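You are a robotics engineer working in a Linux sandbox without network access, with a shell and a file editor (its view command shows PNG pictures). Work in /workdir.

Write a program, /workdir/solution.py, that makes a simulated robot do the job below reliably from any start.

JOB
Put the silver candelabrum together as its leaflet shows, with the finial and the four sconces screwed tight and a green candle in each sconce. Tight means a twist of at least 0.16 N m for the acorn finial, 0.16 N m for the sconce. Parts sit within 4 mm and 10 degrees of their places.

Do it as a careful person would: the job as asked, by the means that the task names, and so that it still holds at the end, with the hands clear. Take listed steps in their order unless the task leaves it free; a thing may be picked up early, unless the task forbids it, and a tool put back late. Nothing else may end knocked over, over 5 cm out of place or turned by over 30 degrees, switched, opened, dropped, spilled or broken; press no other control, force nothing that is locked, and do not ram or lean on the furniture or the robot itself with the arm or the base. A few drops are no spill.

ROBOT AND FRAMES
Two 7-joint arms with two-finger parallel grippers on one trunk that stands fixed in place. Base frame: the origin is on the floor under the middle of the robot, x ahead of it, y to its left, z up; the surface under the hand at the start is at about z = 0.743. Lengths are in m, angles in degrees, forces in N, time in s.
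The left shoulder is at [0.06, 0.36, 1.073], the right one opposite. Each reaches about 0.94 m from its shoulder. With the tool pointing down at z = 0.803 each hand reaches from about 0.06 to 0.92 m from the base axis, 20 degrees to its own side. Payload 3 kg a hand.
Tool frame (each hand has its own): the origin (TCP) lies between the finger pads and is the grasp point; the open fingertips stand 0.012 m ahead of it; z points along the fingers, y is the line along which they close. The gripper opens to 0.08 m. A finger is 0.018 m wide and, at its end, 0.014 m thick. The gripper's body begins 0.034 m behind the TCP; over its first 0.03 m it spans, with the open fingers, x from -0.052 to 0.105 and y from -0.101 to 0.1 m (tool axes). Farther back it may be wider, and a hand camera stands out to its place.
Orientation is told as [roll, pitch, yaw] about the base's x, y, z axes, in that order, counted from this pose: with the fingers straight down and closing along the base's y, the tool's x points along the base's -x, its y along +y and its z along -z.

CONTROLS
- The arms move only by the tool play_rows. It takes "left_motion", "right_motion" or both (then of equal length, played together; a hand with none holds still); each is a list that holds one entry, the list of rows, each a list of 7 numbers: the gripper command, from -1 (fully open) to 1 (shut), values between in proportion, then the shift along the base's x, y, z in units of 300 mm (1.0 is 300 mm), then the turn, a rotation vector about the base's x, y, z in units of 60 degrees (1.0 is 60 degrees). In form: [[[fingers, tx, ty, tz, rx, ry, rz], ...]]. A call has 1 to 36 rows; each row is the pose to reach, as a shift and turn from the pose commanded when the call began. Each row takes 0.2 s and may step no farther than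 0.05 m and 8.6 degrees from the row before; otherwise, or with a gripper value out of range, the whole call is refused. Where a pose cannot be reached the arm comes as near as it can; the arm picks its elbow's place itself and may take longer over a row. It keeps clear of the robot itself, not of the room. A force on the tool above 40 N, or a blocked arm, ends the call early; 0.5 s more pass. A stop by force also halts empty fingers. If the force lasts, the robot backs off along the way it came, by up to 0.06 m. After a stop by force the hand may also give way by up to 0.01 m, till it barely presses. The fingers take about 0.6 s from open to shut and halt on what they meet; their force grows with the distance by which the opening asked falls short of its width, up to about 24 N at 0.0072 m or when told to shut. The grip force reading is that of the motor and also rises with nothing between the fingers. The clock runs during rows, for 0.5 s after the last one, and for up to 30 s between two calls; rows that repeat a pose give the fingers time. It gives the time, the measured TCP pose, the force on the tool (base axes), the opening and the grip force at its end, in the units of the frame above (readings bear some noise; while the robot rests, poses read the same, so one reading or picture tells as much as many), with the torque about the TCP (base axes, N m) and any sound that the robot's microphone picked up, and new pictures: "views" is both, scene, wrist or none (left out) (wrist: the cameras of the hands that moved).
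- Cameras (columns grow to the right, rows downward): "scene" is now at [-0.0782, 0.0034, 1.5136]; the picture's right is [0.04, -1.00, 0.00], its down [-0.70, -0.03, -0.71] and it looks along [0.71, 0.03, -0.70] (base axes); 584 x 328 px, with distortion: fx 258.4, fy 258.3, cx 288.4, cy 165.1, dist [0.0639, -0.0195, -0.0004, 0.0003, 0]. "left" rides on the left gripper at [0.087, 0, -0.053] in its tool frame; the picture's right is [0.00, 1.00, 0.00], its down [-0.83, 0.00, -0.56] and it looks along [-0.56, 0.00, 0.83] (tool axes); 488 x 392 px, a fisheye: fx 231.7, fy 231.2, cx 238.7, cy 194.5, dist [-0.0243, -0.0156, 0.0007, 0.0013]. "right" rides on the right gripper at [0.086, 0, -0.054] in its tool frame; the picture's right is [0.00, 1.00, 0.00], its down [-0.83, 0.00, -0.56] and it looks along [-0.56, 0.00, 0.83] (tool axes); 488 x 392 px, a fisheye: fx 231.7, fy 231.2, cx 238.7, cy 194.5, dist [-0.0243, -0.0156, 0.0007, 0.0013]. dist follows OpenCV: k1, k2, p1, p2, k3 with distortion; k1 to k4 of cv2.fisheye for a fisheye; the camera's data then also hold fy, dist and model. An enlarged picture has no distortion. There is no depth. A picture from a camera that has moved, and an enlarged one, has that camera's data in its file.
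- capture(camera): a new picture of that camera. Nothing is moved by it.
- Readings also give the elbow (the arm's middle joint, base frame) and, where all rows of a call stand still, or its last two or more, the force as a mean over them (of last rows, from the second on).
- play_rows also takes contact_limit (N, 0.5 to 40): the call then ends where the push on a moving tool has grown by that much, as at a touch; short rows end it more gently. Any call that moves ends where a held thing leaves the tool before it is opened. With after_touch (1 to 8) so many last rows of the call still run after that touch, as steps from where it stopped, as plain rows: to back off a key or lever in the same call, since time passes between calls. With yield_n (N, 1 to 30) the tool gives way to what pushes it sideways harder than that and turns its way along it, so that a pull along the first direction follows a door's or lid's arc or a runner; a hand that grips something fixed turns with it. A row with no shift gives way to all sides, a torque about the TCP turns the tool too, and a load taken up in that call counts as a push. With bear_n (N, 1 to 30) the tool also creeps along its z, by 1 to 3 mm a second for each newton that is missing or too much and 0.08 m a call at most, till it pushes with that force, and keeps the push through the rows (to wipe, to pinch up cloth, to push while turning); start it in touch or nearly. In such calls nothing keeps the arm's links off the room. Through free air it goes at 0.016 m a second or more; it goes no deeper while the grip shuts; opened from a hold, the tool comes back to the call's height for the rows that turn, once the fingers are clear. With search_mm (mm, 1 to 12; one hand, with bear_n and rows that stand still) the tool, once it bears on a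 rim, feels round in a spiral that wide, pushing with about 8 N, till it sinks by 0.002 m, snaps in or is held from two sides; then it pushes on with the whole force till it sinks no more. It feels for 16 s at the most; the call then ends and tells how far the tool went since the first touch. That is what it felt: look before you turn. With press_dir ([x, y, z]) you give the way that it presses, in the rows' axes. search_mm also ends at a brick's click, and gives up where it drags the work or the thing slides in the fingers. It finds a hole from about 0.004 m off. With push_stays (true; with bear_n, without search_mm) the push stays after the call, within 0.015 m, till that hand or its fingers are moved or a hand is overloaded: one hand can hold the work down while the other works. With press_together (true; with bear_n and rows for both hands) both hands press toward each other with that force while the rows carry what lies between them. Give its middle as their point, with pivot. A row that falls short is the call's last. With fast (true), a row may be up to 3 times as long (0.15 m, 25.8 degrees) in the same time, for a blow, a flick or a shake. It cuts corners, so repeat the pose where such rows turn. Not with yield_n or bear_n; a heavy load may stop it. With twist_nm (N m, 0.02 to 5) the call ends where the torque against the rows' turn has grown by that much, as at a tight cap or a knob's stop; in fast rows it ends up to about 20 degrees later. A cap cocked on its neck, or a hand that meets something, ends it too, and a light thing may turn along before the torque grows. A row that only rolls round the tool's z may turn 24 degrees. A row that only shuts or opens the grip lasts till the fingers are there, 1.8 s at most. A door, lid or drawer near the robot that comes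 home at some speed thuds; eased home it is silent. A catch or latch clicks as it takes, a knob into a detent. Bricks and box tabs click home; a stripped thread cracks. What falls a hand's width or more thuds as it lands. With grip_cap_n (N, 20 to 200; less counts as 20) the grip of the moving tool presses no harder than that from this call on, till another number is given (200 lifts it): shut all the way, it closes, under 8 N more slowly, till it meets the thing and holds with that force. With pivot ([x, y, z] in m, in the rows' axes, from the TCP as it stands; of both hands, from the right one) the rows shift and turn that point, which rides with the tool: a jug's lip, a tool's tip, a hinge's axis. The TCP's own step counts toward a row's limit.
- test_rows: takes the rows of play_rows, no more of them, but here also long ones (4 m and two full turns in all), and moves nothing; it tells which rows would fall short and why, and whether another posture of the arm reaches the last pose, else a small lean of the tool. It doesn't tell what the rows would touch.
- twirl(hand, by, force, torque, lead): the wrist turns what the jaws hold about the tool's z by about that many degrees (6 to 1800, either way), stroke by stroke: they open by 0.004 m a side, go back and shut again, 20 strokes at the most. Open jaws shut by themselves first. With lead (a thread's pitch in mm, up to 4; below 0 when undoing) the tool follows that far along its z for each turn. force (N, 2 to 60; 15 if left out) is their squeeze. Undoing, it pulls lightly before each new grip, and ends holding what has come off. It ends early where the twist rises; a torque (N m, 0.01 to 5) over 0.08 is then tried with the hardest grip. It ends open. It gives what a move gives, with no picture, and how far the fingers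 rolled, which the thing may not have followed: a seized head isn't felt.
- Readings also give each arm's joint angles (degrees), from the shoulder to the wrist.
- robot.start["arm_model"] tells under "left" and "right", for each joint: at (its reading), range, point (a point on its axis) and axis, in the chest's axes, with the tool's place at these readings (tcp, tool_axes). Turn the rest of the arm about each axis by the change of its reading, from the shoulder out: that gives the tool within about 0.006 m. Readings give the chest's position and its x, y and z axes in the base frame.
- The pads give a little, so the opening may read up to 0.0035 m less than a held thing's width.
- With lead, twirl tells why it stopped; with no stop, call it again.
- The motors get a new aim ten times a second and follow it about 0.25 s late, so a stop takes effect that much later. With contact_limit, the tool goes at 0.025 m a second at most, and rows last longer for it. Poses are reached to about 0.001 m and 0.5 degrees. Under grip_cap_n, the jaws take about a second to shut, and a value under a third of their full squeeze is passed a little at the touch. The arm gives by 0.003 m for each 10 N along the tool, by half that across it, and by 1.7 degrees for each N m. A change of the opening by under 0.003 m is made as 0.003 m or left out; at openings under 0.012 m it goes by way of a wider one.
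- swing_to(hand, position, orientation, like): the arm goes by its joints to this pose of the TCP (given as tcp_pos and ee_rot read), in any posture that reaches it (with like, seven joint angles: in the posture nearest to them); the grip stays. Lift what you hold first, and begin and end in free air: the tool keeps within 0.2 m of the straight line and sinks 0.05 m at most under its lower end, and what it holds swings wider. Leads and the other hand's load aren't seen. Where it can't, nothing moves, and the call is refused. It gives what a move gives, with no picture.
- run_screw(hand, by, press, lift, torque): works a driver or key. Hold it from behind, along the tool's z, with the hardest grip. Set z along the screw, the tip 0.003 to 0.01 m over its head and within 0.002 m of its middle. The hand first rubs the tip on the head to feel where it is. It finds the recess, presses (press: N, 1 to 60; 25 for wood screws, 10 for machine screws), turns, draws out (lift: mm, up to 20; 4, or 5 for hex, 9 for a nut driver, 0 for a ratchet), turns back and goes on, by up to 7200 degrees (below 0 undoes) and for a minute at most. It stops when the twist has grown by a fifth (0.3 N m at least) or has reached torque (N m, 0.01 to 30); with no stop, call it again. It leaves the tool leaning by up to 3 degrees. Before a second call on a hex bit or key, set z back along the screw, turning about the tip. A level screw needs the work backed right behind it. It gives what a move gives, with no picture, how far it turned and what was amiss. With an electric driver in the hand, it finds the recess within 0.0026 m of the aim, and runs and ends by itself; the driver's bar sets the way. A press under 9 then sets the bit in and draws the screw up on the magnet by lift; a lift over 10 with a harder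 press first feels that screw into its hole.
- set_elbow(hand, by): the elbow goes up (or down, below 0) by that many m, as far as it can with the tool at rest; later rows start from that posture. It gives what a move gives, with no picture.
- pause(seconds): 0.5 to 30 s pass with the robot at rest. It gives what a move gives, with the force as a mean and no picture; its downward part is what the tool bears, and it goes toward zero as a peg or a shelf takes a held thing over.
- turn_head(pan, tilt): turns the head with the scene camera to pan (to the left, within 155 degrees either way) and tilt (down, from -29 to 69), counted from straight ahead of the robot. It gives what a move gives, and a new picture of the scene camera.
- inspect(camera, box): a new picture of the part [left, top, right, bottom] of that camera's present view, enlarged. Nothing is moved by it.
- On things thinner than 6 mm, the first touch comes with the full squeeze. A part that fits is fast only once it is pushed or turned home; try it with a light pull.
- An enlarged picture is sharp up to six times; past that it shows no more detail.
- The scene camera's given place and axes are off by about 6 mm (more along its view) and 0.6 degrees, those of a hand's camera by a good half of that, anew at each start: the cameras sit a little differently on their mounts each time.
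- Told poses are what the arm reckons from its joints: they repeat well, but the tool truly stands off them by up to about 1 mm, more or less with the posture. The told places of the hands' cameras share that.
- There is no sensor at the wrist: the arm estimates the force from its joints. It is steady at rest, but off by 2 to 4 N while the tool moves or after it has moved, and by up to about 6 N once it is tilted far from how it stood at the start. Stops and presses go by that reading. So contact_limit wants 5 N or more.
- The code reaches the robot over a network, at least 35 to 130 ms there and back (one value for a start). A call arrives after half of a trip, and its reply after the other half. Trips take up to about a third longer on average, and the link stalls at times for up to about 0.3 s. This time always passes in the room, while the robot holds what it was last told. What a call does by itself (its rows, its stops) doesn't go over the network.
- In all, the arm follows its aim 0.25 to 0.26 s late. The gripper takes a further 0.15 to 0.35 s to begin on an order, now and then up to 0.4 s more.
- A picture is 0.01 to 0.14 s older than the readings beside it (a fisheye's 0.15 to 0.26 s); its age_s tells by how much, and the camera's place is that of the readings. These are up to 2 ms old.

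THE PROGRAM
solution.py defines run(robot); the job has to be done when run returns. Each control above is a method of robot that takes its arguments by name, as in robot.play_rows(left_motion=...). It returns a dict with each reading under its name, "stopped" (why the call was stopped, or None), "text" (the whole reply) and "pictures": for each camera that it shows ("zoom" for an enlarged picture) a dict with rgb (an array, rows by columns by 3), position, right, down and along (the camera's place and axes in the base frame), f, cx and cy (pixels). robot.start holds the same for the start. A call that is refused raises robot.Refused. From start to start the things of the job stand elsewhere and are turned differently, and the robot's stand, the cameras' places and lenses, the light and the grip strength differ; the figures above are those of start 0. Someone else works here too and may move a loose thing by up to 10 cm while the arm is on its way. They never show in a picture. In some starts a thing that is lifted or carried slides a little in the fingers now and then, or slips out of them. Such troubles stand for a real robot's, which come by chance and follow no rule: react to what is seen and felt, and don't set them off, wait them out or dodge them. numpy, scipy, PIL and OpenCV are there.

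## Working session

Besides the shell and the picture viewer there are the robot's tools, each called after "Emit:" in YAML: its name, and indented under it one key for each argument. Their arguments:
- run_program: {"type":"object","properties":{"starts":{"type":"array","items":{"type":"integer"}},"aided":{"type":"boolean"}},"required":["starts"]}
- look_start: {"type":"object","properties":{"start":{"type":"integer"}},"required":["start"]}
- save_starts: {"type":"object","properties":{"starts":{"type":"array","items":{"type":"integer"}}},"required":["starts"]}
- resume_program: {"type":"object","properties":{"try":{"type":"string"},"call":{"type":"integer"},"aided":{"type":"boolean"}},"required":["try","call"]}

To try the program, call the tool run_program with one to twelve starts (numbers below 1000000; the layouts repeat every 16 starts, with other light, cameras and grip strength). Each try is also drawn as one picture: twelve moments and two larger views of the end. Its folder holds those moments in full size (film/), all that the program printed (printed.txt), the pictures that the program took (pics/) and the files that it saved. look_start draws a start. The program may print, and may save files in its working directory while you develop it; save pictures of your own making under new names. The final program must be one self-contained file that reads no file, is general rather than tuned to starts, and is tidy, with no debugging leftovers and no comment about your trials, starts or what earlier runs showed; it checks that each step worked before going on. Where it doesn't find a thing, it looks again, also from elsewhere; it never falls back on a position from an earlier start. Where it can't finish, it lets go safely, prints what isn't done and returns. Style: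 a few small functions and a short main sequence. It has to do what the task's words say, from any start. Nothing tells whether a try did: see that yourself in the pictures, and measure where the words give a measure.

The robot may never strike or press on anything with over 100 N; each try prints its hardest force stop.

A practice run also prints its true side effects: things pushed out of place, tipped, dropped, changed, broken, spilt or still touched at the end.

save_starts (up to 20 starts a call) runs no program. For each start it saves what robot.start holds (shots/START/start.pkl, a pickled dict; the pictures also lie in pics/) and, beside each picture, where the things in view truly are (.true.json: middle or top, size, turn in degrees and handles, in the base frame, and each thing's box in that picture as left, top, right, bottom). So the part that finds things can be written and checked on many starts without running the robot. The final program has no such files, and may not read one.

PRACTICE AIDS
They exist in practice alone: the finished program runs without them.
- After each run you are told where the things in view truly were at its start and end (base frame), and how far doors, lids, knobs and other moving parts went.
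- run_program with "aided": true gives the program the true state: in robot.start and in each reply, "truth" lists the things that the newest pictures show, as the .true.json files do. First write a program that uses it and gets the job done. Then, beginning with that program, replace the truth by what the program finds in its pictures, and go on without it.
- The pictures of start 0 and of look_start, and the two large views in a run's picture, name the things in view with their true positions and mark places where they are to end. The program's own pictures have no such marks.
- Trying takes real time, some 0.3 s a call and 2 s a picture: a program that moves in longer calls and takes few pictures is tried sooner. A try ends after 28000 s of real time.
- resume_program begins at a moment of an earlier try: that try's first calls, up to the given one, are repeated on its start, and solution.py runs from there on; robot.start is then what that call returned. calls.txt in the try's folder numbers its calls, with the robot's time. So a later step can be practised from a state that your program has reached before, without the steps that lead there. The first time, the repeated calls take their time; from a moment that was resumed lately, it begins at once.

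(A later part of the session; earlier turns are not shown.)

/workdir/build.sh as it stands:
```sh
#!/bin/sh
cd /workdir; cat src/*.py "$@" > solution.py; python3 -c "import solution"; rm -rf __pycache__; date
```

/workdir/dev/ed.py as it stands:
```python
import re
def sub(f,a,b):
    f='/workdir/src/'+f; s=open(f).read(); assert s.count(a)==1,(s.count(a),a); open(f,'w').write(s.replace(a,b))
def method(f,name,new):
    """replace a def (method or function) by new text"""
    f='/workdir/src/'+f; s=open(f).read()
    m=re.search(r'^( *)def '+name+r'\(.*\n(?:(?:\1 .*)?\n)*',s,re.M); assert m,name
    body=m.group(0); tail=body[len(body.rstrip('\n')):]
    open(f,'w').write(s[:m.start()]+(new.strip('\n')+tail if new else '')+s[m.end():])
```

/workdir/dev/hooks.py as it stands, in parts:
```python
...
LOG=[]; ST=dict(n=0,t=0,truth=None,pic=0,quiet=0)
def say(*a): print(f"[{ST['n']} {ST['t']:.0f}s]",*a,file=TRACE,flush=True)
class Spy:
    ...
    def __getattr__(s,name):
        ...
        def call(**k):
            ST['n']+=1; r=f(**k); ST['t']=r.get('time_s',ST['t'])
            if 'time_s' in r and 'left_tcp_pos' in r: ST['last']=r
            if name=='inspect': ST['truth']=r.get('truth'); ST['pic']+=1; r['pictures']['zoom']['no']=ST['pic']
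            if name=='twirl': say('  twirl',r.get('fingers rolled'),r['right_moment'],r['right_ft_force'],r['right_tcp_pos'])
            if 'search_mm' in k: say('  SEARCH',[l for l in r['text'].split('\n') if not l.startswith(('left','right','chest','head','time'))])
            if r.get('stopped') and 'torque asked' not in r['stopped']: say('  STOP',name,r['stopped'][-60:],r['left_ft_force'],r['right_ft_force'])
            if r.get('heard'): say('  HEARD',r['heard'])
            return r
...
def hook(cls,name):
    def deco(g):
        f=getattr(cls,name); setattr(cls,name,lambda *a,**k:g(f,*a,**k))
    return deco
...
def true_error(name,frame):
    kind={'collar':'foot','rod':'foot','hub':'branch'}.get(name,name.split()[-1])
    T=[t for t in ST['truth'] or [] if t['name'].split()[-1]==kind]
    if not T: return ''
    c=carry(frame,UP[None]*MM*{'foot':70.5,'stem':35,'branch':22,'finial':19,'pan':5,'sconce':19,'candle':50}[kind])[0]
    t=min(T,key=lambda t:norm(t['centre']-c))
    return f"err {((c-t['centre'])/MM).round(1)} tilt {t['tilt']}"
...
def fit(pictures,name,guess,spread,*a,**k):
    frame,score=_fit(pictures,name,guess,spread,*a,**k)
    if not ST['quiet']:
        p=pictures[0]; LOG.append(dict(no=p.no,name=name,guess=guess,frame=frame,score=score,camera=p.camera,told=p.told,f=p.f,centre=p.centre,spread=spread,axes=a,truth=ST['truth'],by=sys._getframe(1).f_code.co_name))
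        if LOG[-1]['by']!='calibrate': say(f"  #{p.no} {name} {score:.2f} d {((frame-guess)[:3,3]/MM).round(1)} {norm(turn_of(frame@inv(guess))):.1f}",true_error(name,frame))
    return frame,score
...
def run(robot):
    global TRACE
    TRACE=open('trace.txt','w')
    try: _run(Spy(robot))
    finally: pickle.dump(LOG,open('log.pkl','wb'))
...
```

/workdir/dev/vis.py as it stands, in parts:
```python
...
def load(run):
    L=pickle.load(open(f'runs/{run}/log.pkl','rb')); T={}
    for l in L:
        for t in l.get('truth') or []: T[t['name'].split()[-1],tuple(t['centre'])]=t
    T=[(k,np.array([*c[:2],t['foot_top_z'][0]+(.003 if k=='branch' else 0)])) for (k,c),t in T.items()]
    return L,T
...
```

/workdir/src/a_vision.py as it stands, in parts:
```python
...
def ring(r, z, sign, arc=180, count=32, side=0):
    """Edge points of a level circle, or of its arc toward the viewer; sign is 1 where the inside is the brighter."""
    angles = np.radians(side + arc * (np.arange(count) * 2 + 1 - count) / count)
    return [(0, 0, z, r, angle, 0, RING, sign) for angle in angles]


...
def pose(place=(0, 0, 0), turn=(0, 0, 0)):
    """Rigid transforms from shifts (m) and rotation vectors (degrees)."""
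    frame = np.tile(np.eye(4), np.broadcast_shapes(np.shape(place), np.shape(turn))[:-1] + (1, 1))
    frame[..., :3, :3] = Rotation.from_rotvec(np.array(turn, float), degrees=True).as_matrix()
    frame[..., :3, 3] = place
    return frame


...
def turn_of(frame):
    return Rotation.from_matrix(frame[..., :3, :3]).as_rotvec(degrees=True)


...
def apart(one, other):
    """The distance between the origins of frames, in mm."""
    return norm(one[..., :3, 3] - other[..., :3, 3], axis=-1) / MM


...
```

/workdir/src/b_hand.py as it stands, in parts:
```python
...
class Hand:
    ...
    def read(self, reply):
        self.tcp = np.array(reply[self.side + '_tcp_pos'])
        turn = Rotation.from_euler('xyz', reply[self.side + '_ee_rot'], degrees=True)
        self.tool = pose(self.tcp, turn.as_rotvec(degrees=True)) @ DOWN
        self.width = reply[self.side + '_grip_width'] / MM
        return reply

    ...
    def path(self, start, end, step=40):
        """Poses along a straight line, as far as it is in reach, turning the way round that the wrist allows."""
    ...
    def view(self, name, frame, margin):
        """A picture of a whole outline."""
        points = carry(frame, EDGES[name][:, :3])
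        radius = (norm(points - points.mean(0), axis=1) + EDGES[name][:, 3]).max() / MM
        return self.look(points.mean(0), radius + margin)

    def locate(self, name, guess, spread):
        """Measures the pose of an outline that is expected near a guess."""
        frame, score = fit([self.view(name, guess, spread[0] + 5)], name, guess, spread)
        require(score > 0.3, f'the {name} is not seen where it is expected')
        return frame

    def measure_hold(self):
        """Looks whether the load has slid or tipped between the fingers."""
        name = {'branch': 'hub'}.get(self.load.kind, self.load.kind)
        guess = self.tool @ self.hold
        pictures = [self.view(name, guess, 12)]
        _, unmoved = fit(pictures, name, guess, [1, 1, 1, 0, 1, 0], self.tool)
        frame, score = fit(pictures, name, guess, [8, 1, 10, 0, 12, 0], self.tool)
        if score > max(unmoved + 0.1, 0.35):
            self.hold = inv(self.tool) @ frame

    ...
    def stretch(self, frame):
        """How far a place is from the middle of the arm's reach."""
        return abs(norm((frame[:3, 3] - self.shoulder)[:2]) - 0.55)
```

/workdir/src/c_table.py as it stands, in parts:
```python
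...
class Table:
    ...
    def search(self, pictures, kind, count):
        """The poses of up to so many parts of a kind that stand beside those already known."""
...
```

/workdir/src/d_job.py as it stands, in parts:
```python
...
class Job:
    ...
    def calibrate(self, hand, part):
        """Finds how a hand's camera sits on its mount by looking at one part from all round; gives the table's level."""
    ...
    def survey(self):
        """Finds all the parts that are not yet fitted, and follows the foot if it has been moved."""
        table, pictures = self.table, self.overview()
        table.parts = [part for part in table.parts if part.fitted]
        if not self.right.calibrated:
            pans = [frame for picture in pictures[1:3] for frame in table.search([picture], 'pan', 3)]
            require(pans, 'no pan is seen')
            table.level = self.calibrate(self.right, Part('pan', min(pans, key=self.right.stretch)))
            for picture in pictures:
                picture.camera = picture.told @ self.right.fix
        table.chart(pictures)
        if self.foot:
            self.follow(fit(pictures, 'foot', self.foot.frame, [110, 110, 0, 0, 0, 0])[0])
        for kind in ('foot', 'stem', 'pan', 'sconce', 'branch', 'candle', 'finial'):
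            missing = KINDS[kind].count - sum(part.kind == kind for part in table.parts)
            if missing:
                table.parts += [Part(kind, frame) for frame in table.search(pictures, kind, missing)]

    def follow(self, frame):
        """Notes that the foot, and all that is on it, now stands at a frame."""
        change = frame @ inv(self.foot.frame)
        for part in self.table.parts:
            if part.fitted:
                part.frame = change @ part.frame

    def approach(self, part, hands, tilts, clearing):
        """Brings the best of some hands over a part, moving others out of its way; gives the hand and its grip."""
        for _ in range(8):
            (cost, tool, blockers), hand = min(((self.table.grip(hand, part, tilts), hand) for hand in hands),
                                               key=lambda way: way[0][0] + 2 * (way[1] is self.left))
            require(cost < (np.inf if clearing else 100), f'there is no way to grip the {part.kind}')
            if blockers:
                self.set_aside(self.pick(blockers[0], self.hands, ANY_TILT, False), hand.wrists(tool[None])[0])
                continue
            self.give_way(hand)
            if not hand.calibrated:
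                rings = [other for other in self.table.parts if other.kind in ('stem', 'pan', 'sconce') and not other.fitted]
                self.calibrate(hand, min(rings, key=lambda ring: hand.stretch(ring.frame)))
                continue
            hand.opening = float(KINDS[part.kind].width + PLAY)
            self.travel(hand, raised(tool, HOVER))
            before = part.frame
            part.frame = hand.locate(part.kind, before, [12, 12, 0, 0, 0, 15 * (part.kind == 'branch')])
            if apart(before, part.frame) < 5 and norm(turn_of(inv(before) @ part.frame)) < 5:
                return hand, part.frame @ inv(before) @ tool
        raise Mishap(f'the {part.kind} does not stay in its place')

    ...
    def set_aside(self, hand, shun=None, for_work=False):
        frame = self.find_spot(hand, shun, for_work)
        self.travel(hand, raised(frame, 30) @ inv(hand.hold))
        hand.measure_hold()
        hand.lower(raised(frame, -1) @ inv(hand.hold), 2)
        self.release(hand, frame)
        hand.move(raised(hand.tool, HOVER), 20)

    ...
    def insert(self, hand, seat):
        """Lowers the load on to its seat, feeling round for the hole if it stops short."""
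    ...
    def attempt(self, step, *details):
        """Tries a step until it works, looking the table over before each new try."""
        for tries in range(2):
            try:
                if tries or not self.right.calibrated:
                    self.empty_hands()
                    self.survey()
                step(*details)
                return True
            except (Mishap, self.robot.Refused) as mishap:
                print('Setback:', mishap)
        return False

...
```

View /workdir/tmp/a.png

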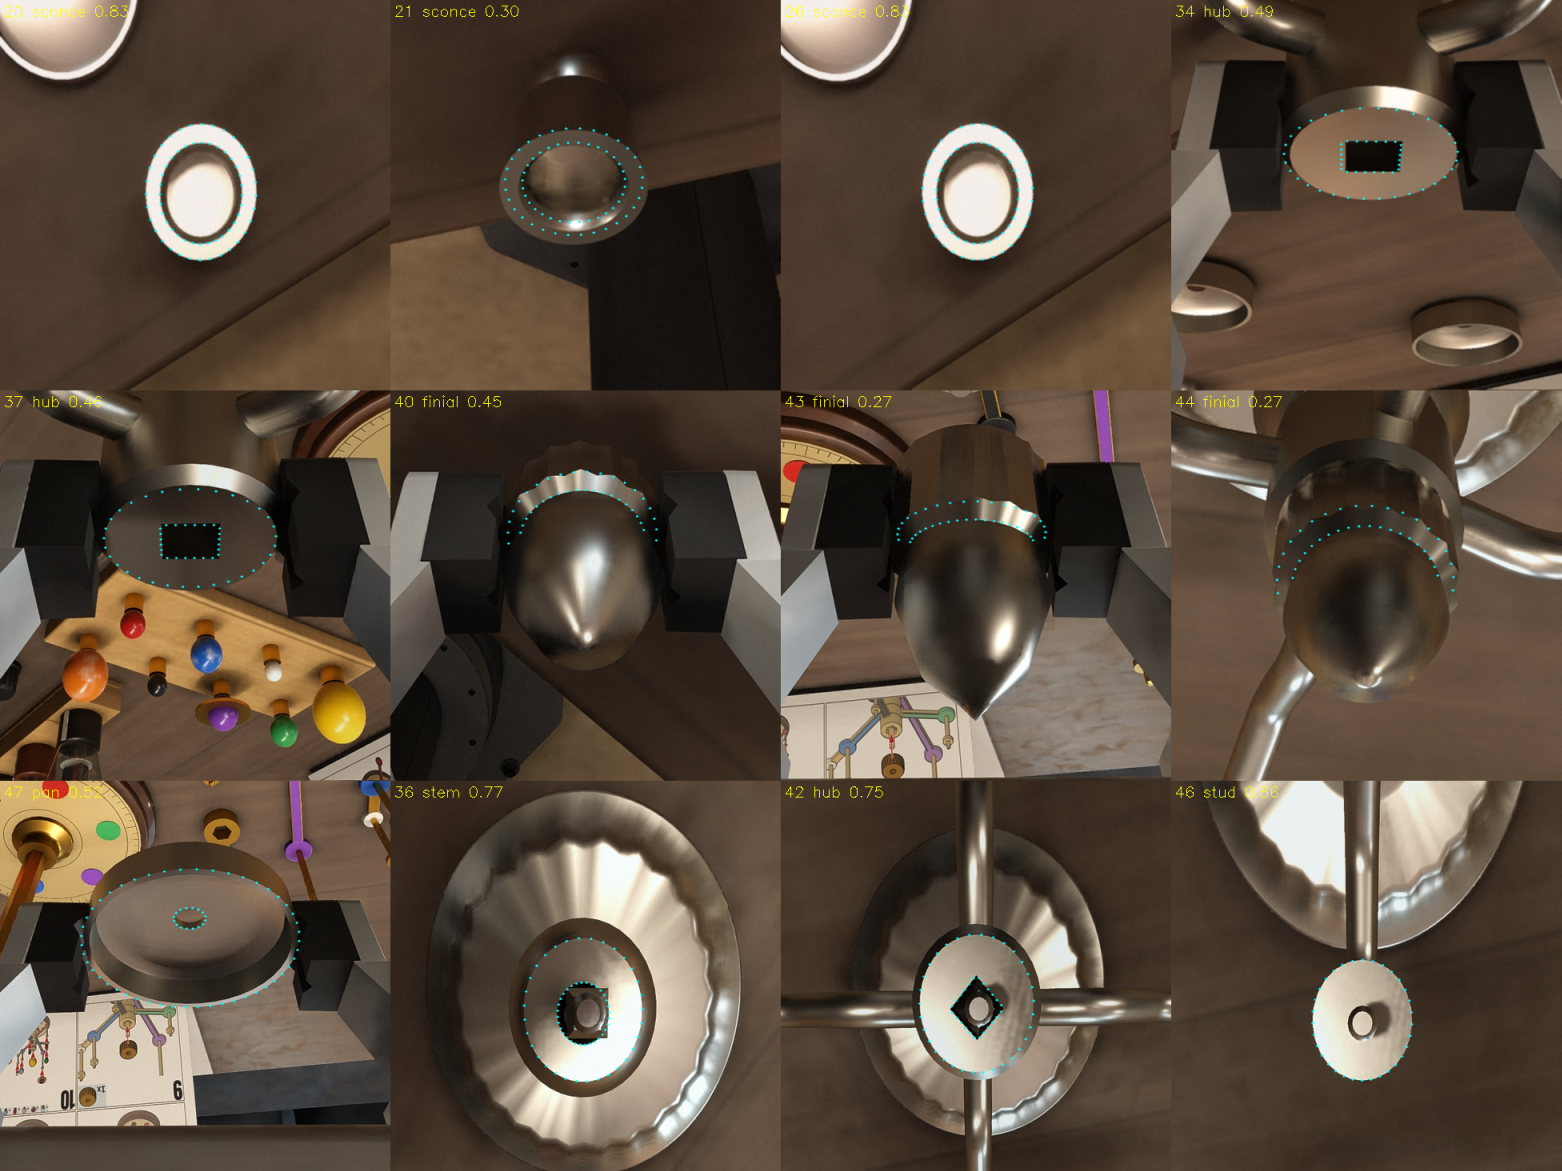

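```bash
cd /workdir && cat > tmp/e.py <<'EOF'
import sys; sys.path.insert(0,'dev')
from ed import *
sub('d_job.py','''            if not hand.calibrated:
                rings = [other for other in self.table.parts if other.kind in ('stem', 'pan', 'sconce') and not other.fitted]
                self.calibrate(hand, min(rings, key=lambda ring: hand.stretch(ring.frame)))
                continue
''','')
sub('d_job.py','''            before = part.frame
            part.frame = hand.locate(part.kind, before, [12, 12, 0, 0, 0, 15 * (part.kind == 'branch')])
            if apart(before, part.frame) < 5 and norm(turn_of(inv(before) @ part.frame)) < 5:
''','''            before, seen = part.frame, hand.locate(part.kind, part.frame, [12, 12, 0, 0, 0, 15 * (part.kind == 'branch')])
            part.frame = seen if hand.calibrated else before
            if apart(before, part.frame) < 5 and norm(turn_of(inv(before) @ part.frame)) < 5:
''')
sub('b_hand.py','''        frame, score = fit([self.view(name, guess, spread[0] + 5)], name, guess, spread)
''','''        spread = np.add(spread, [0, 0, 0 if self.calibrated else 10, 0, 0, 0])
        frame, score = fit([self.view(name, guess, spread[0] + 5)], name, guess, spread)
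''')
sub('d_job.py','''        table.parts = [part for part in table.parts if part.fitted]
''','''        fitted, table.parts = [part for part in table.parts if part.fitted], []
''')
sub('d_job.py','''        if self.foot:
            self.follow(fit(pictures, 'foot', self.foot.frame, [110, 110, 0, 0, 0, 0])[0])
''','''        if fitted:
            found, table.parts = table.search(pictures, 'foot', 1), fitted
            for frame in found:
                self.follow(pose(frame[:3, 3], turn_of(self.foot.frame)))
''')
method('b_hand.py','measure_hold','''
    def measure_hold(self):
        pass
''')
sub('d_job.py','for tries in range(2):','for tries in range(3):')
s=open('dev/hooks.py').read()
s=s.replace("""ST['last']=r
""","""
                ST['last']=r; h=k.get('hand') or ('left' if 'left_motion' in k else 'right')
                print(ST['n'],name[:5],h[0],np.round(r[h+'_tcp_pos'],3),np.round(r[h+'_ee_rot']).astype(int),np.round(r[h+'_joint angles']).astype(int),r[h+'_ft_force'],r[h+'_grip_width'],file=JOINTS,flush=True)
""")
s=s.replace("global TRACE\n","global TRACE,JOINTS\n    JOINTS=open('joints.txt','w')\n")
s+='''
def held(s,tag):
    name={'branch':'hub'}.get(s.load.kind,s.load.kind); g=s.tool@s.hold; p=s.view(name,g,14)
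    LOG.append(dict(no=p.no,name=name,guess=g,frame=g,score=0,camera=p.camera,told=p.told,f=p.f,centre=p.centre,tool=s.tool,truth=ST['truth'],by=tag))
    say(f"  #{p.no} {tag} {name}",true_error(name,g),'w',round(s.width,1))
@hook(Hand,'measure_hold')
def _(f,s): held(s,'HELD'); f(s)
@hook(Job,'pick')
def _(f,*a): h=f(*a); held(h,'LIFT'); return h
'''
open('dev/hooks.py','w').write(s)
EOF
python3 tmp/e.py; ./build.sh dev/hooks.py
```

```text
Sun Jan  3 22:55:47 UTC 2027
```

Emit:
run_program:
  starts: [0,2,3,4,5,6]
  aided: true

```text
start 0: the program ran to its end; ended at 200 s after 90 calls; force stops 0; side effects: none; picture: runs/016_start0/film.png
truly, at the start (base frame, m): candelabrum foot middle [0.712, 0.133, 0.813], turned -82.0 degrees; baluster stem middle [0.649, 0.259, 0.778], turned -79.0 degrees; four-armed branch middle [0.778, 0.331, 0.765], turned -103.0 degrees; drip pan middle [0.63, 0.018, 0.748], turned -75.0 degrees; green candle middle [0.597, -0.184, 0.798], turned -86.0 degrees; drip pan middle [0.705, 0.007, 0.748], turned -101.0 degrees; green candle middle [0.657, -0.18, 0.798], turned -86.0 degrees; drip pan middle [0.776, 0.0, 0.748], turned -82.0 degrees; green candle middle [0.717, -0.176, 0.798], turned -86.0 degrees; drip pan middle [0.868, 0.027, 0.748], turned -94.0 degrees; green candle middle [0.777, -0.172, 0.798], turned -86.0 degrees; acorn finial middle [0.627, 0.372, 0.762], turned -104.0 degrees; sconce middle [0.565, 0.003, 0.762], turned -106.0 degrees; sconce middle [0.725, -0.109, 0.762], turned -74.0 degrees; sconce middle [0.776, -0.072, 0.762], turned -53.0 degrees; sconce middle [0.866, -0.075, 0.762], turned -72.0 degrees
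truly, at the end (base frame, m): candelabrum foot middle [0.639, -0.36, 0.813], turned -117.0 degrees; baluster stem middle [0.681, 0.06, 0.76], turned -151.0 degrees; four-armed branch middle [0.778, 0.331, 0.765], turned -103.0 degrees; drip pan middle [0.63, 0.018, 0.748], turned -75.0 degrees; green candle middle [0.597, -0.184, 0.798], turned -86.0 degrees; drip pan middle [0.707, 0.002, 0.748], turned -102.0 degrees; green candle middle [0.657, -0.18, 0.798], turned -86.0 degrees; drip pan middle [0.776, 0.0, 0.748], turned -82.0 degrees; green candle middle [0.717, -0.176, 0.798], turned -86.0 degrees; drip pan middle [0.868, 0.027, 0.748], turned -94.0 degrees; green candle middle [0.777, -0.172, 0.798], turned -86.0 degrees; acorn finial middle [0.627, 0.372, 0.762], turned -104.0 degrees; sconce middle [0.565, 0.003, 0.762], turned -106.0 degrees; sconce middle [0.725, -0.109, 0.762], turned -74.0 degrees; sconce middle [0.776, -0.072, 0.762], turned -53.0 degrees; sconce middle [0.866, -0.075, 0.762], turned -72.0 degrees
Setback: the stem is not held
Setback: the stem is not seen where it is expected
Setback: the stem is not seen where it is expected
Not fitted: stem, branch, finial, pan, pan, pan, pan, sconce, sconce, sconce, sconce, candle, candle, candle, candle

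start 2: the program ran to its end; ended at 169 s after 72 calls; force stops 0; side effects: none; picture: runs/016_start2/film.png
truly, at the start (base frame, m): candelabrum foot middle [0.759, 0.094, 0.806], turned -75.0 degrees; baluster stem middle [0.636, 0.208, 0.771], turned -94.0 degrees; four-armed branch middle [0.812, 0.285, 0.758], turned -102.0 degrees; drip pan middle [0.654, -0.039, 0.741], turned -88.0 degrees; green candle middle [0.625, -0.182, 0.791], turned -94.0 degrees; drip pan middle [0.611, 0.092, 0.741], turned -123.0 degrees; green candle middle [0.685, -0.186, 0.791], turned -94.0 degrees; drip pan middle [0.729, -0.043, 0.741], turned -91.0 degrees; green candle middle [0.745, -0.19, 0.791], turned -94.0 degrees; drip pan middle [0.831, -0.029, 0.741], turned -120.0 degrees; green candle middle [0.804, -0.194, 0.791], turned -94.0 degrees; acorn finial middle [0.589, 0.296, 0.755], turned -114.0 degrees; sconce middle [0.605, -0.099, 0.755], turned -108.0 degrees; sconce middle [0.651, 0.021, 0.755], turned -111.0 degrees; sconce middle [0.733, -0.112, 0.755], turned -108.0 degrees; sconce middle [0.923, -0.138, 0.755], turned -120.0 degrees
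truly, at the end (base frame, m): candelabrum foot middle [0.629, -0.401, 0.806], turned -95.0 degrees; baluster stem middle [0.654, 0.176, 0.753], turned 121.0 degrees; four-armed branch middle [0.812, 0.285, 0.758], turned -102.0 degrees; drip pan middle [0.654, -0.039, 0.741], turned -88.0 degrees; green candle middle [0.625, -0.182, 0.791], turned -94.0 degrees; drip pan middle [0.611, 0.092, 0.741], turned -123.0 degrees; green candle middle [0.685, -0.186, 0.791], turned -94.0 degrees; drip pan middle [0.729, -0.043, 0.741], turned -91.0 degrees; green candle middle [0.745, -0.19, 0.791], turned -94.0 degrees; drip pan middle [0.831, -0.029, 0.741], turned -120.0 degrees; green candle middle [0.804, -0.194, 0.791], turned -94.0 degrees; acorn finial middle [0.589, 0.296, 0.755], turned -114.0 degrees; sconce middle [0.605, -0.099, 0.755], turned -108.0 degrees; sconce middle [0.651, 0.021, 0.755], turned -111.0 degrees; sconce middle [0.733, -0.112, 0.755], turned -108.0 degrees; sconce middle [0.923, -0.138, 0.755], turned -120.0 degrees
Setback: the stem is not held
Setback: the stem is not held
Setback: the stem is not seen where it is expected
Not fitted: stem, branch, finial, pan, pan, pan, pan, sconce, sconce, sconce, sconce, candle, candle, candle, candle

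start 3: the program ran to its end; ended at 1147 s after 387 calls; force stops 0; side effects: none; picture: runs/016_start3/film.png
truly, at the start (base frame, m): candelabrum foot middle [0.764, 0.022, 0.815], turned -86.0 degrees; baluster stem middle [0.661, 0.17, 0.779], turned -93.0 degrees; four-armed branch middle [0.846, 0.205, 0.766], turned -85.0 degrees; drip pan middle [0.633, -0.084, 0.749], turned -96.0 degrees; green candle middle [0.638, -0.239, 0.799], turned -97.0 degrees; drip pan middle [0.705, -0.1, 0.749], turned -94.0 degrees; green candle middle [0.698, -0.247, 0.799], turned -97.0 degrees; drip pan middle [0.784, -0.097, 0.749], turned -122.0 degrees; green candle middle [0.757, -0.255, 0.799], turned -97.0 degrees; drip pan middle [0.877, -0.082, 0.749], turned -106.0 degrees; green candle middle [0.817, -0.263, 0.799], turned -97.0 degrees; acorn finial middle [0.678, 0.274, 0.763], turned -108.0 degrees; sconce middle [0.558, -0.115, 0.763], turned -73.0 degrees; sconce middle [0.66, -0.158, 0.763], turned -68.0 degrees; sconce middle [0.772, -0.178, 0.763], turned -89.0 degrees; sconce middle [0.875, -0.182, 0.763], turned -94.0 degrees
truly, at the end (base frame, m): candelabrum foot middle [0.605, -0.519, 0.815], turned -114.0 degrees; baluster stem middle [0.605, -0.519, 0.809], turned 49.0 degrees; four-armed branch middle [0.605, -0.519, 0.866], turned 157.0 degrees; drip pan middle [0.637, -0.598, 0.885], turned -104.0 degrees; green candle middle [0.638, -0.239, 0.799], turned -97.0 degrees; drip pan middle [0.527, -0.551, 0.885], turned 152.0 degrees; green candle middle [0.698, -0.247, 0.799], turned -97.0 degrees; drip pan middle [0.684, -0.489, 0.885], turned -85.0 degrees; green candle middle [0.757, -0.255, 0.799],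 turned -97.0 degrees; drip pan middle [0.574, -0.441, 0.885], turned -144.0 degrees; green candle middle [0.817, -0.263, 0.799], turned -97.0 degrees; acorn finial middle [0.605, -0.519, 0.893], turned 160.0 degrees; sconce middle [0.684, -0.488, 0.901], turned -118.0 degrees; sconce middle [0.636, -0.598, 0.901], turned -39.0 degrees; sconce middle [0.526, -0.551, 0.901], turned -50.0 degrees; sconce middle [0.875, -0.182, 0.763], turned -94.0 degrees
Setback: the sconce is not seen where it is expected
Setback: the sconce is not seen where it is expected
Setback: the sconce is not seen where it is expected
Not fitted: sconce, candle, candle, candle, candle

start 4: the program ran to its end; ended at 969 s after 367 calls; force stops 0; side effects: none; picture: runs/016_start4/film.png
truly, at the start (base frame, m): candelabrum foot middle [0.729, -0.003, 0.801], turned -107.0 degrees; baluster stem middle [0.653, 0.151, 0.766], turned -119.0 degrees; four-armed branch middle [0.829, 0.211, 0.753], turned -117.0 degrees; drip pan middle [0.598, 0.013, 0.736], turned -109.0 degrees; green candle middle [0.574, -0.258, 0.786], turned -103.0 degrees; drip pan middle [0.709, -0.119, 0.736], turned -91.0 degrees; green candle middle [0.633, -0.271, 0.786], turned -103.0 degrees; drip pan middle [0.784, -0.129, 0.736], turned -96.0 degrees; green candle middle [0.691, -0.284, 0.786], turned -103.0 degrees; drip pan middle [0.872, -0.02, 0.736], turned -123.0 degrees; green candle middle [0.75, -0.298, 0.786], turned -103.0 degrees; acorn finial middle [0.665, 0.234, 0.75], turned -77.0 degrees; sconce middle [0.594, -0.181, 0.75], turned -80.0 degrees; sconce middle [0.672, -0.176, 0.75], turned -109.0 degrees; sconce middle [0.797, -0.2, 0.75], turned -78.0 degrees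; sconce middle [0.856, -0.209, 0.75], turned -77.0 degrees
truly, at the end (base frame, m): candelabrum foot middle [0.678, -0.554, 0.801], turned 130.0 degrees; baluster stem middle [0.678, -0.553, 0.796], turned -57.0 degrees; four-armed branch middle [0.678, -0.554, 0.853], turned 131.0 degrees; drip pan middle [0.671, -0.637, 0.872], turned 149.0 degrees; green candle middle [0.574, -0.258, 0.786], turned -103.0 degrees; drip pan middle [0.593, -0.548, 0.872], turned 171.0 degrees; green candle middle [0.633, -0.271, 0.786], turned -103.0 degrees; drip pan middle [0.684, -0.47, 0.872], turned 126.0 degrees; green candle middle [0.691, -0.284, 0.786], turned -103.0 degrees; drip pan middle [0.762, -0.561, 0.872], turned 152.0 degrees; green candle middle [0.75, -0.298, 0.786], turned -103.0 degrees; acorn finial middle [0.678, -0.554, 0.88], turned 156.0 degrees; sconce middle [0.601, -0.803, 0.75], turned -66.0 degrees; sconce middle [0.672, -0.176, 0.75], turned -109.0 degrees; sconce middle [0.671, -0.638, 0.888], turned -175.0 degrees; sconce middle [0.856, -0.209, 0.75], turned -77.0 degrees
Setback: the sconce did not tighten
Setback: the pan is not seen where it is expected
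Setback: the sconce does not go on
Not fitted: sconce, sconce, sconce, sconce, candle, candle, candle, candle

start 5: the program ran to its end; ended at 215 s after 97 calls; force stops 0; side effects: none; picture: runs/016_start5/film.png
truly, at the start (base frame, m): candelabrum foot middle [0.781, 0.106, 0.813], turned -93.0 degrees; baluster stem middle [0.623, 0.203, 0.777], turned -84.0 degrees; four-armed branch middle [0.786, 0.299, 0.764], turned -80.0 degrees; drip pan middle [0.639, -0.085, 0.747], turned -100.0 degrees; green candle middle [0.643, -0.182, 0.797], turned -83.0 degrees; drip pan middle [0.646, 0.068, 0.747], turned -54.0 degrees; green candle middle [0.703, -0.174, 0.797], turned -83.0 degrees; drip pan middle [0.722, -0.014, 0.747], turned -88.0 degrees; green candle middle [0.762, -0.166, 0.797], turned -83.0 degrees; drip pan middle [0.832, -0.031, 0.747], turned -121.0 degrees; green candle middle [0.822, -0.159, 0.797], turned -83.0 degrees; acorn finial middle [0.677, 0.253, 0.761], turned -85.0 degrees; sconce middle [0.573, -0.009, 0.761], turned -54.0 degrees; sconce middle [0.717, -0.096, 0.761], turned -94.0 degrees; sconce middle [0.814, -0.1, 0.761], turned -84.0 degrees; sconce middle [0.902, -0.115, 0.761], turned -87.0 degrees
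truly, at the end (base frame, m): candelabrum foot middle [0.654, -0.437, 0.813], turned -127.0 degrees; baluster stem middle [0.572, 0.249, 0.76], turned -108.0 degrees; four-armed branch middle [0.786, 0.299, 0.764], turned -80.0 degrees; drip pan middle [0.639, -0.085, 0.747], turned -100.0 degrees; green candle middle [0.643, -0.182, 0.797], turned -83.0 degrees; drip pan middle [0.646, 0.068, 0.747], turned -54.0 degrees; green candle middle [0.703, -0.174, 0.797], turned -83.0 degrees; drip pan middle [0.722, -0.014, 0.747], turned -88.0 degrees; green candle middle [0.762, -0.166, 0.797], turned -83.0 degrees; drip pan middle [0.832, -0.031, 0.747], turned -121.0 degrees; green candle middle [0.822, -0.159, 0.797], turned -83.0 degrees; acorn finial middle [0.677, 0.253, 0.761], turned -85.0 degrees; sconce middle [0.573, -0.009, 0.761], turned -54.0 degrees; sconce middle [0.717, -0.096, 0.761], turned -94.0 degrees; sconce middle [0.814, -0.1, 0.761], turned -84.0 degrees; sconce middle [0.902, -0.115, 0.761], turned -87.0 degrees
Setback: the foot is not held
Setback: the stem is not held
Setback: the stem is not held
Setback: the stem is not seen where it is expected
Not fitted: stem, branch, finial, pan, pan, pan, pan, sconce, sconce, sconce, sconce, candle, candle, candle, candle

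start 6: the program ran to its end; ended at 236 s after 108 calls; force stops 0; side effects: none; picture: runs/016_start6/film.png
truly, at the start (base frame, m): candelabrum foot middle [0.541, -0.497, 0.801], turned -123.0 degrees; baluster stem middle [0.633, -0.36, 0.765], turned -143.0 degrees; four-armed branch middle [0.751, -0.432, 0.752], turned -125.0 degrees; drip pan middle [0.385, -0.525, 0.735], turned -111.0 degrees; green candle middle [0.295, -0.618, 0.785], turned -141.0 degrees; drip pan middle [0.434, -0.578, 0.735], turned -137.0 degrees; green candle middle [0.332, -0.665, 0.785], turned -141.0 degrees; drip pan middle [0.485, -0.628, 0.735], turned -129.0 degrees; green candle middle [0.37, -0.712, 0.785], turned -141.0 degrees; drip pan middle [0.594, -0.64, 0.735], turned -122.0 degrees; green candle middle [0.407, -0.758, 0.785], turned -141.0 degrees; acorn finial middle [0.65, -0.265, 0.749], turned -129.0 degrees; sconce middle [0.331, -0.475, 0.749], turned -120.0 degrees; sconce middle [0.365, -0.603, 0.749], turned -130.0 degrees; sconce middle [0.454, -0.69, 0.749], turned -140.0 degrees; sconce middle [0.515, -0.787, 0.749], turned -127.0 degrees
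truly, at the end (base frame, m): candelabrum foot middle [0.036, -0.89, 0.801], turned 174.0 degrees; baluster stem middle [0.036, -0.89, 0.795], turned 93.0 degrees; four-armed branch middle [0.758, -0.423, 0.752], turned -127.0 degrees; drip pan middle [0.385, -0.525, 0.735], turned -111.0 degrees; green candle middle [0.295, -0.618, 0.785], turned -141.0 degrees; drip pan middle [0.434, -0.578, 0.735], turned -137.0 degrees; green candle middle [0.332, -0.665, 0.785], turned -141.0 degrees; drip pan middle [0.485, -0.628, 0.735], turned -129.0 degrees; green candle middle [0.37, -0.712, 0.785], turned -141.0 degrees; drip pan middle [0.594, -0.64, 0.735], turned -122.0 degrees; green candle middle [0.407, -0.758, 0.785], turned -141.0 degrees; acorn finial middle [0.65, -0.265, 0.749], turned -129.0 degrees; sconce middle [0.331, -0.475, 0.749], turned -120.0 degrees; sconce middle [0.365, -0.603, 0.749], turned -130.0 degrees; sconce middle [0.454, -0.69, 0.749], turned -140.0 degrees; sconce middle [0.515, -0.787, 0.749], turned -127.0 degrees
Setback: the branch is not held
Setback: the branch is not held
Setback: the branch is not held
Not fitted: branch, finial, pan, pan, pan, pan, sconce, sconce, sconce, sconce, candle, candle, candle, candle
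```

```bash
cd /workdir; for s in 0 2 5 6; do echo == $s; grep -v -e SURVEY -e mount runs/016_start$s/trace.txt | cut -c1-170; done
```

```text
== 0
[16 24s]   SHORT right [0.669 0.044 0.91 ] [-52.3 -34.3  -0.1] [ 0.1 -0.3  0.1] [27.8, 65.0, 14.9, 38.5, -11.7, 112.3, 4.0]
[28 56s]   #13 foot 0.53 d [ 0.6 -0.6  0. ] 0.0 err [ 1.1 -0.3  1. ] tilt 0
[28 56s] PICK right foot [0.713 0.133 0.857] y-180 t10
[35 67s]   #14 LIFT foot err [-0.1  0.9  1.1] tilt 0 w 10.9
[35 67s] SPOT [ 0.64  -0.361  0.744]
[40 81s]   #15 HELD foot err [1.1 0.2 1.3] tilt 0 w 10.9
[45 90s]   #16 foot 0.47 d [-0.7  0.7  0. ] 0.0 err [0.3 0.1 1. ] tilt 0
[49 98s]   #17 stem 0.72 d [0.2 0.  0. ] 0.0 err [-0.3  0.5  0.5] tilt 0
[49 98s] PICK right stem [0.649 0.26  0.79 ] y179 t35
[56 109s]   #18 LIFT stem err [ 0.4  1.1 19.2] tilt 4 w 35.8
[58 113s]   STOP play_rows ng left the tool; the commanded pose is now the measured one [-0.6, 0.6, 1.2] [0.8, 1.2, -1.1]
[58 113s]   SHORT right [ 0.682 -0.355  0.952] [-23.4 425.6 -64.6] [  88.4   -0.4 -127.5] [27.1, 42.2, 16.7, 89.7, -60.6, 49.2, -76.1]
[58 113s] MISHAP the stem is not held
[73 156s]   #23 stem 0.16 d [11.  10.3 -9.4] 0.0 err [ 75.8 259.2   9.1] tilt 84
[73 156s] MISHAP the stem is not seen where it is expected
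[88 196s]   #28 stem 0.12 d [11.8  7.3  2.1] 0.0 err [ 72.8 252.1  20.6] tilt 84
[88 196s] MISHAP the stem is not seen where it is expected
== 2
[16 26s]   SHORT right [ 0.686 -0.023  0.91 ] [-38.2 -20.4  -0.2] [-0.2  0.  -0.3] [23.1, 65.7, 13.8, 37.2, -10.6, 113.0, 3.2]
[27 57s]   #13 foot 0.57 d [0.8 1.2 0. ] 0.0 err [0.7 0.7 0.5] tilt 0
[27 57s] PICK right foot [0.76  0.095 0.849] y177 t20
[34 69s]   #14 LIFT foot err [0.1 0.1 1.1] tilt 0 w 8.0
[34 69s] SPOT [ 0.631 -0.4    0.736]
[40 86s]   #15 HELD foot err [-0.1  0.2  1. ] tilt 0 w 8.0
[44 96s]   SHORT right [ 0.629 -0.401  0.936] [ 1.4  0.6 -3.2] [-0.  -0.5  0. ] [-48.6, 14.0, 41.9, 134.7, -28.4, 16.7, -158.3]
[45 96s]   #16 foot 0.48 d [-1.  -0.5  0. ] 0.0 err [0.5 0.7 0.5] tilt 0
[49 104s]   #17 stem 0.71 d [0.5 0.5 0. ] 0.0 err [-0.4  0.1 -0. ] tilt 0
[49 104s] PICK right stem [0.636 0.208 0.782] y-180 t35
[55 117s]   SHORT right [0.635 0.208 0.807] [0.7 0.4 3.6] [-0.1 -0.1 -0.2] [19.8, 64.1, 29.2, 76.9, -65.3, 15.8, -140.1]
[55 117s] MISHAP the stem is not held
[55 117s] SPOT [0.576 0.187 0.736]
[56 119s]   STOP play_rows ng left the tool; the commanded pose is now the measured one [1.5, 2.2, 0.2] [-0.4, -0.1, -0.5]
[56 119s]   SHORT right [0.576 0.187 0.812] [ 0.3 -1.3 -4. ] [0.  0.  0.1] [21.6, 54.6, 22.9, 91.0, -76.5, 8.6, -123.0]
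[56 119s] MISHAP the stem is not held
[70 162s]   #22 stem 0.08 d [11.2 -6.2  0. ] 0.0 err [ 245.8 -662.8   18. ] tilt 84
[70 162s] MISHAP the stem is not seen where it is expected
== 5
[16 24s]   SHORT right [ 0.672 -0.068  0.91 ] [-9.2 -5.   0.4] [-0.3 -0.1 -0.1] [20.6, 65.4, 12.5, 37.5, -9.5, 112.8, 3.1]
[28 56s]   #13 foot 0.62 d [1.2 0.1 0. ] 0.0 err [ 0.9 -1.7  0.1] tilt 0
[28 56s] PICK right foot [0.782 0.104 0.856] y177 t28
[35 67s]   #14 LIFT foot err [ 0.9 -0.7  0.4] tilt 0 w 11.0
[35 67s] SPOT [ 0.662 -0.449  0.743]
[36 69s]   STOP play_rows ng left the tool; the commanded pose is now the measured one [0.8, -0.2, -1.6] [-0.9, -1.0, 0.7]
[36 69s]   SHORT right [0.782 0.104 0.993] [  0.   -0.6 -34.6] [ 0.   0.2 -0. ] [11.6, 59.7, 36.5, 60.7, -44.1, 42.1, -158.6]
[36 69s] MISHAP the foot is not held
[48 106s]   #19 foot 0.59 d [0.9 0.6 0. ] 0.0 err [ 0.7 -0.5  0.1] tilt 0
[48 106s] PICK right foot [0.78  0.104 0.856] y177 t20
[55 118s]   #20 LIFT foot err [ 0.7 -1.3  0.3] tilt 0 w 11.0
[55 118s] SPOT [ 0.654 -0.438  0.743]
[61 132s]   #21 HELD foot err [-0.5 -0.3 -0.1] tilt 0 w 11.0
[66 141s]   #22 foot 0.49 d [-1.3  0.3  0. ] 0.0 err [-0.8 -0.2  0.1] tilt 0
[70 149s]   #23 stem 0.76 d [0.8 0.7 0. ] 0.0 err [ 0.2 -1.   0.6] tilt 0
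[70 149s] PICK right stem [0.623 0.202 0.789] y-180 t35
[77 161s]   #24 LIFT stem err [ 0.4 -1.5  0.6] tilt 1 w 38.4
[78 162s]   STOP play_rows ng left the tool; the commanded pose is now the measured one [0.3, -1.2, 0.2] [-0.3, -2.2, 1.7]
[78 162s] MISHAP the stem is not held
[78 162s] SPOT [0.569 0.184 0.743]
[79 164s] MISHAP the stem is not held
[94 208s]   #29 stem 0.03 d [-3.2 -8.3  0. ] 0.0 err [ 272.  -850.9   17.6] tilt 84
[94 208s] MISHAP the stem is not seen where it is expected
== 6
[28 62s]   #13 foot 0.73 d [ 0.2 -0.1  0. ] 0.0 err [ 0.4 -0.   0.1] tilt 0
[28 62s] PICK right foot [ 0.541 -0.497  0.844] y1 t0
[35 73s]   #14 LIFT foot err [-0.3  0.1  1.9] tilt 0 w 8.2
[35 73s] SPOT [ 0.036 -0.889  0.731]
[41 91s]   #15 HELD foot err [-0.1  0.6  1.8] tilt 0 w 8.2
[43 96s]   STOP play_rows ose now lies on the row's line, as far along as the tool got [2.2, 0.4, 1.1] [2.1, 0.6, -8.9]
[46 99s]   #16 foot 0.53 d [ 0.2 -0.   0. ] 0.0 err [0.7 0.6 0.1] tilt 0
[50 108s]   #17 stem 0.84 d [-0.1  0.1  0. ] 0.0 err [-0.9  0.8  0.6] tilt 0
[50 108s] PICK right stem [ 0.632 -0.359  0.777] y15 t35
[57 120s]   #18 LIFT stem err [-0.2  0.2  0.3] tilt 0 w 36.3
[61 131s]   #19 rod 0.77 d [-0.3  0.   0. ] 14.8 err [0.4 0.7 0.1] tilt 0
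[62 131s]   #20 HELD stem err [-0.2  0.1  0.7] tilt 0 w 36.3
[67 149s] INSERT stem [-0.5 -0.1 -0.2] [1.9, 1.7, 2.3] w 35.9
[70 152s]   #21 stem 0.21 d [-0.9 -0.6 -8. ] 0.0 err [-0.5  0.1 -7.4] tilt 0
[76 166s]   #22 branch 0.76 d [ 0.4  0.2 -0. ] 0.4 err [-0.7  1.   0.6] tilt 0
[76 166s] PICK right branch [ 0.75  -0.431  0.759] y-29 t0
[83 178s]   #23 LIFT hub err [ 0.2 -0.6  0.3] tilt 0 w 28.9
[84 180s]   STOP play_rows ng left the tool; the commanded pose is now the measured one [0.6, 0.5, -0.2] [1.3, 0.8, -1.4]
[84 180s]   SHORT right [ 0.75  -0.43   0.891] [ -0.2  -0.5 -46.3] [-0.  -0.   0.1] [-40.0, 51.4, 42.4, 90.3, -40.2, 54.4, 51.1]
[84 180s] MISHAP the branch is not held
[97 215s]   #28 branch 0.76 d [0.4 0.5 0. ] 0.0 err [-0.1  0.8  0.6] tilt 0
[97 215s] PICK right branch [ 0.754 -0.419  0.759] y-33 t0
[104 227s]   #29 LIFT hub err [ 0.  -0.3  0.3] tilt 0 w 28.9
[105 229s]   STOP play_rows ng left the tool; the commanded pose is now the measured one [1.6, -0.4, -1.1] [2.1, 1.7, -0.6]
[105 229s]   HEARD thud
[105 229s] MISHAP the branch is not held
[105 229s] SPOT [ 0.731 -0.44   0.731]
[106 231s] MISHAP the branch is not held
```

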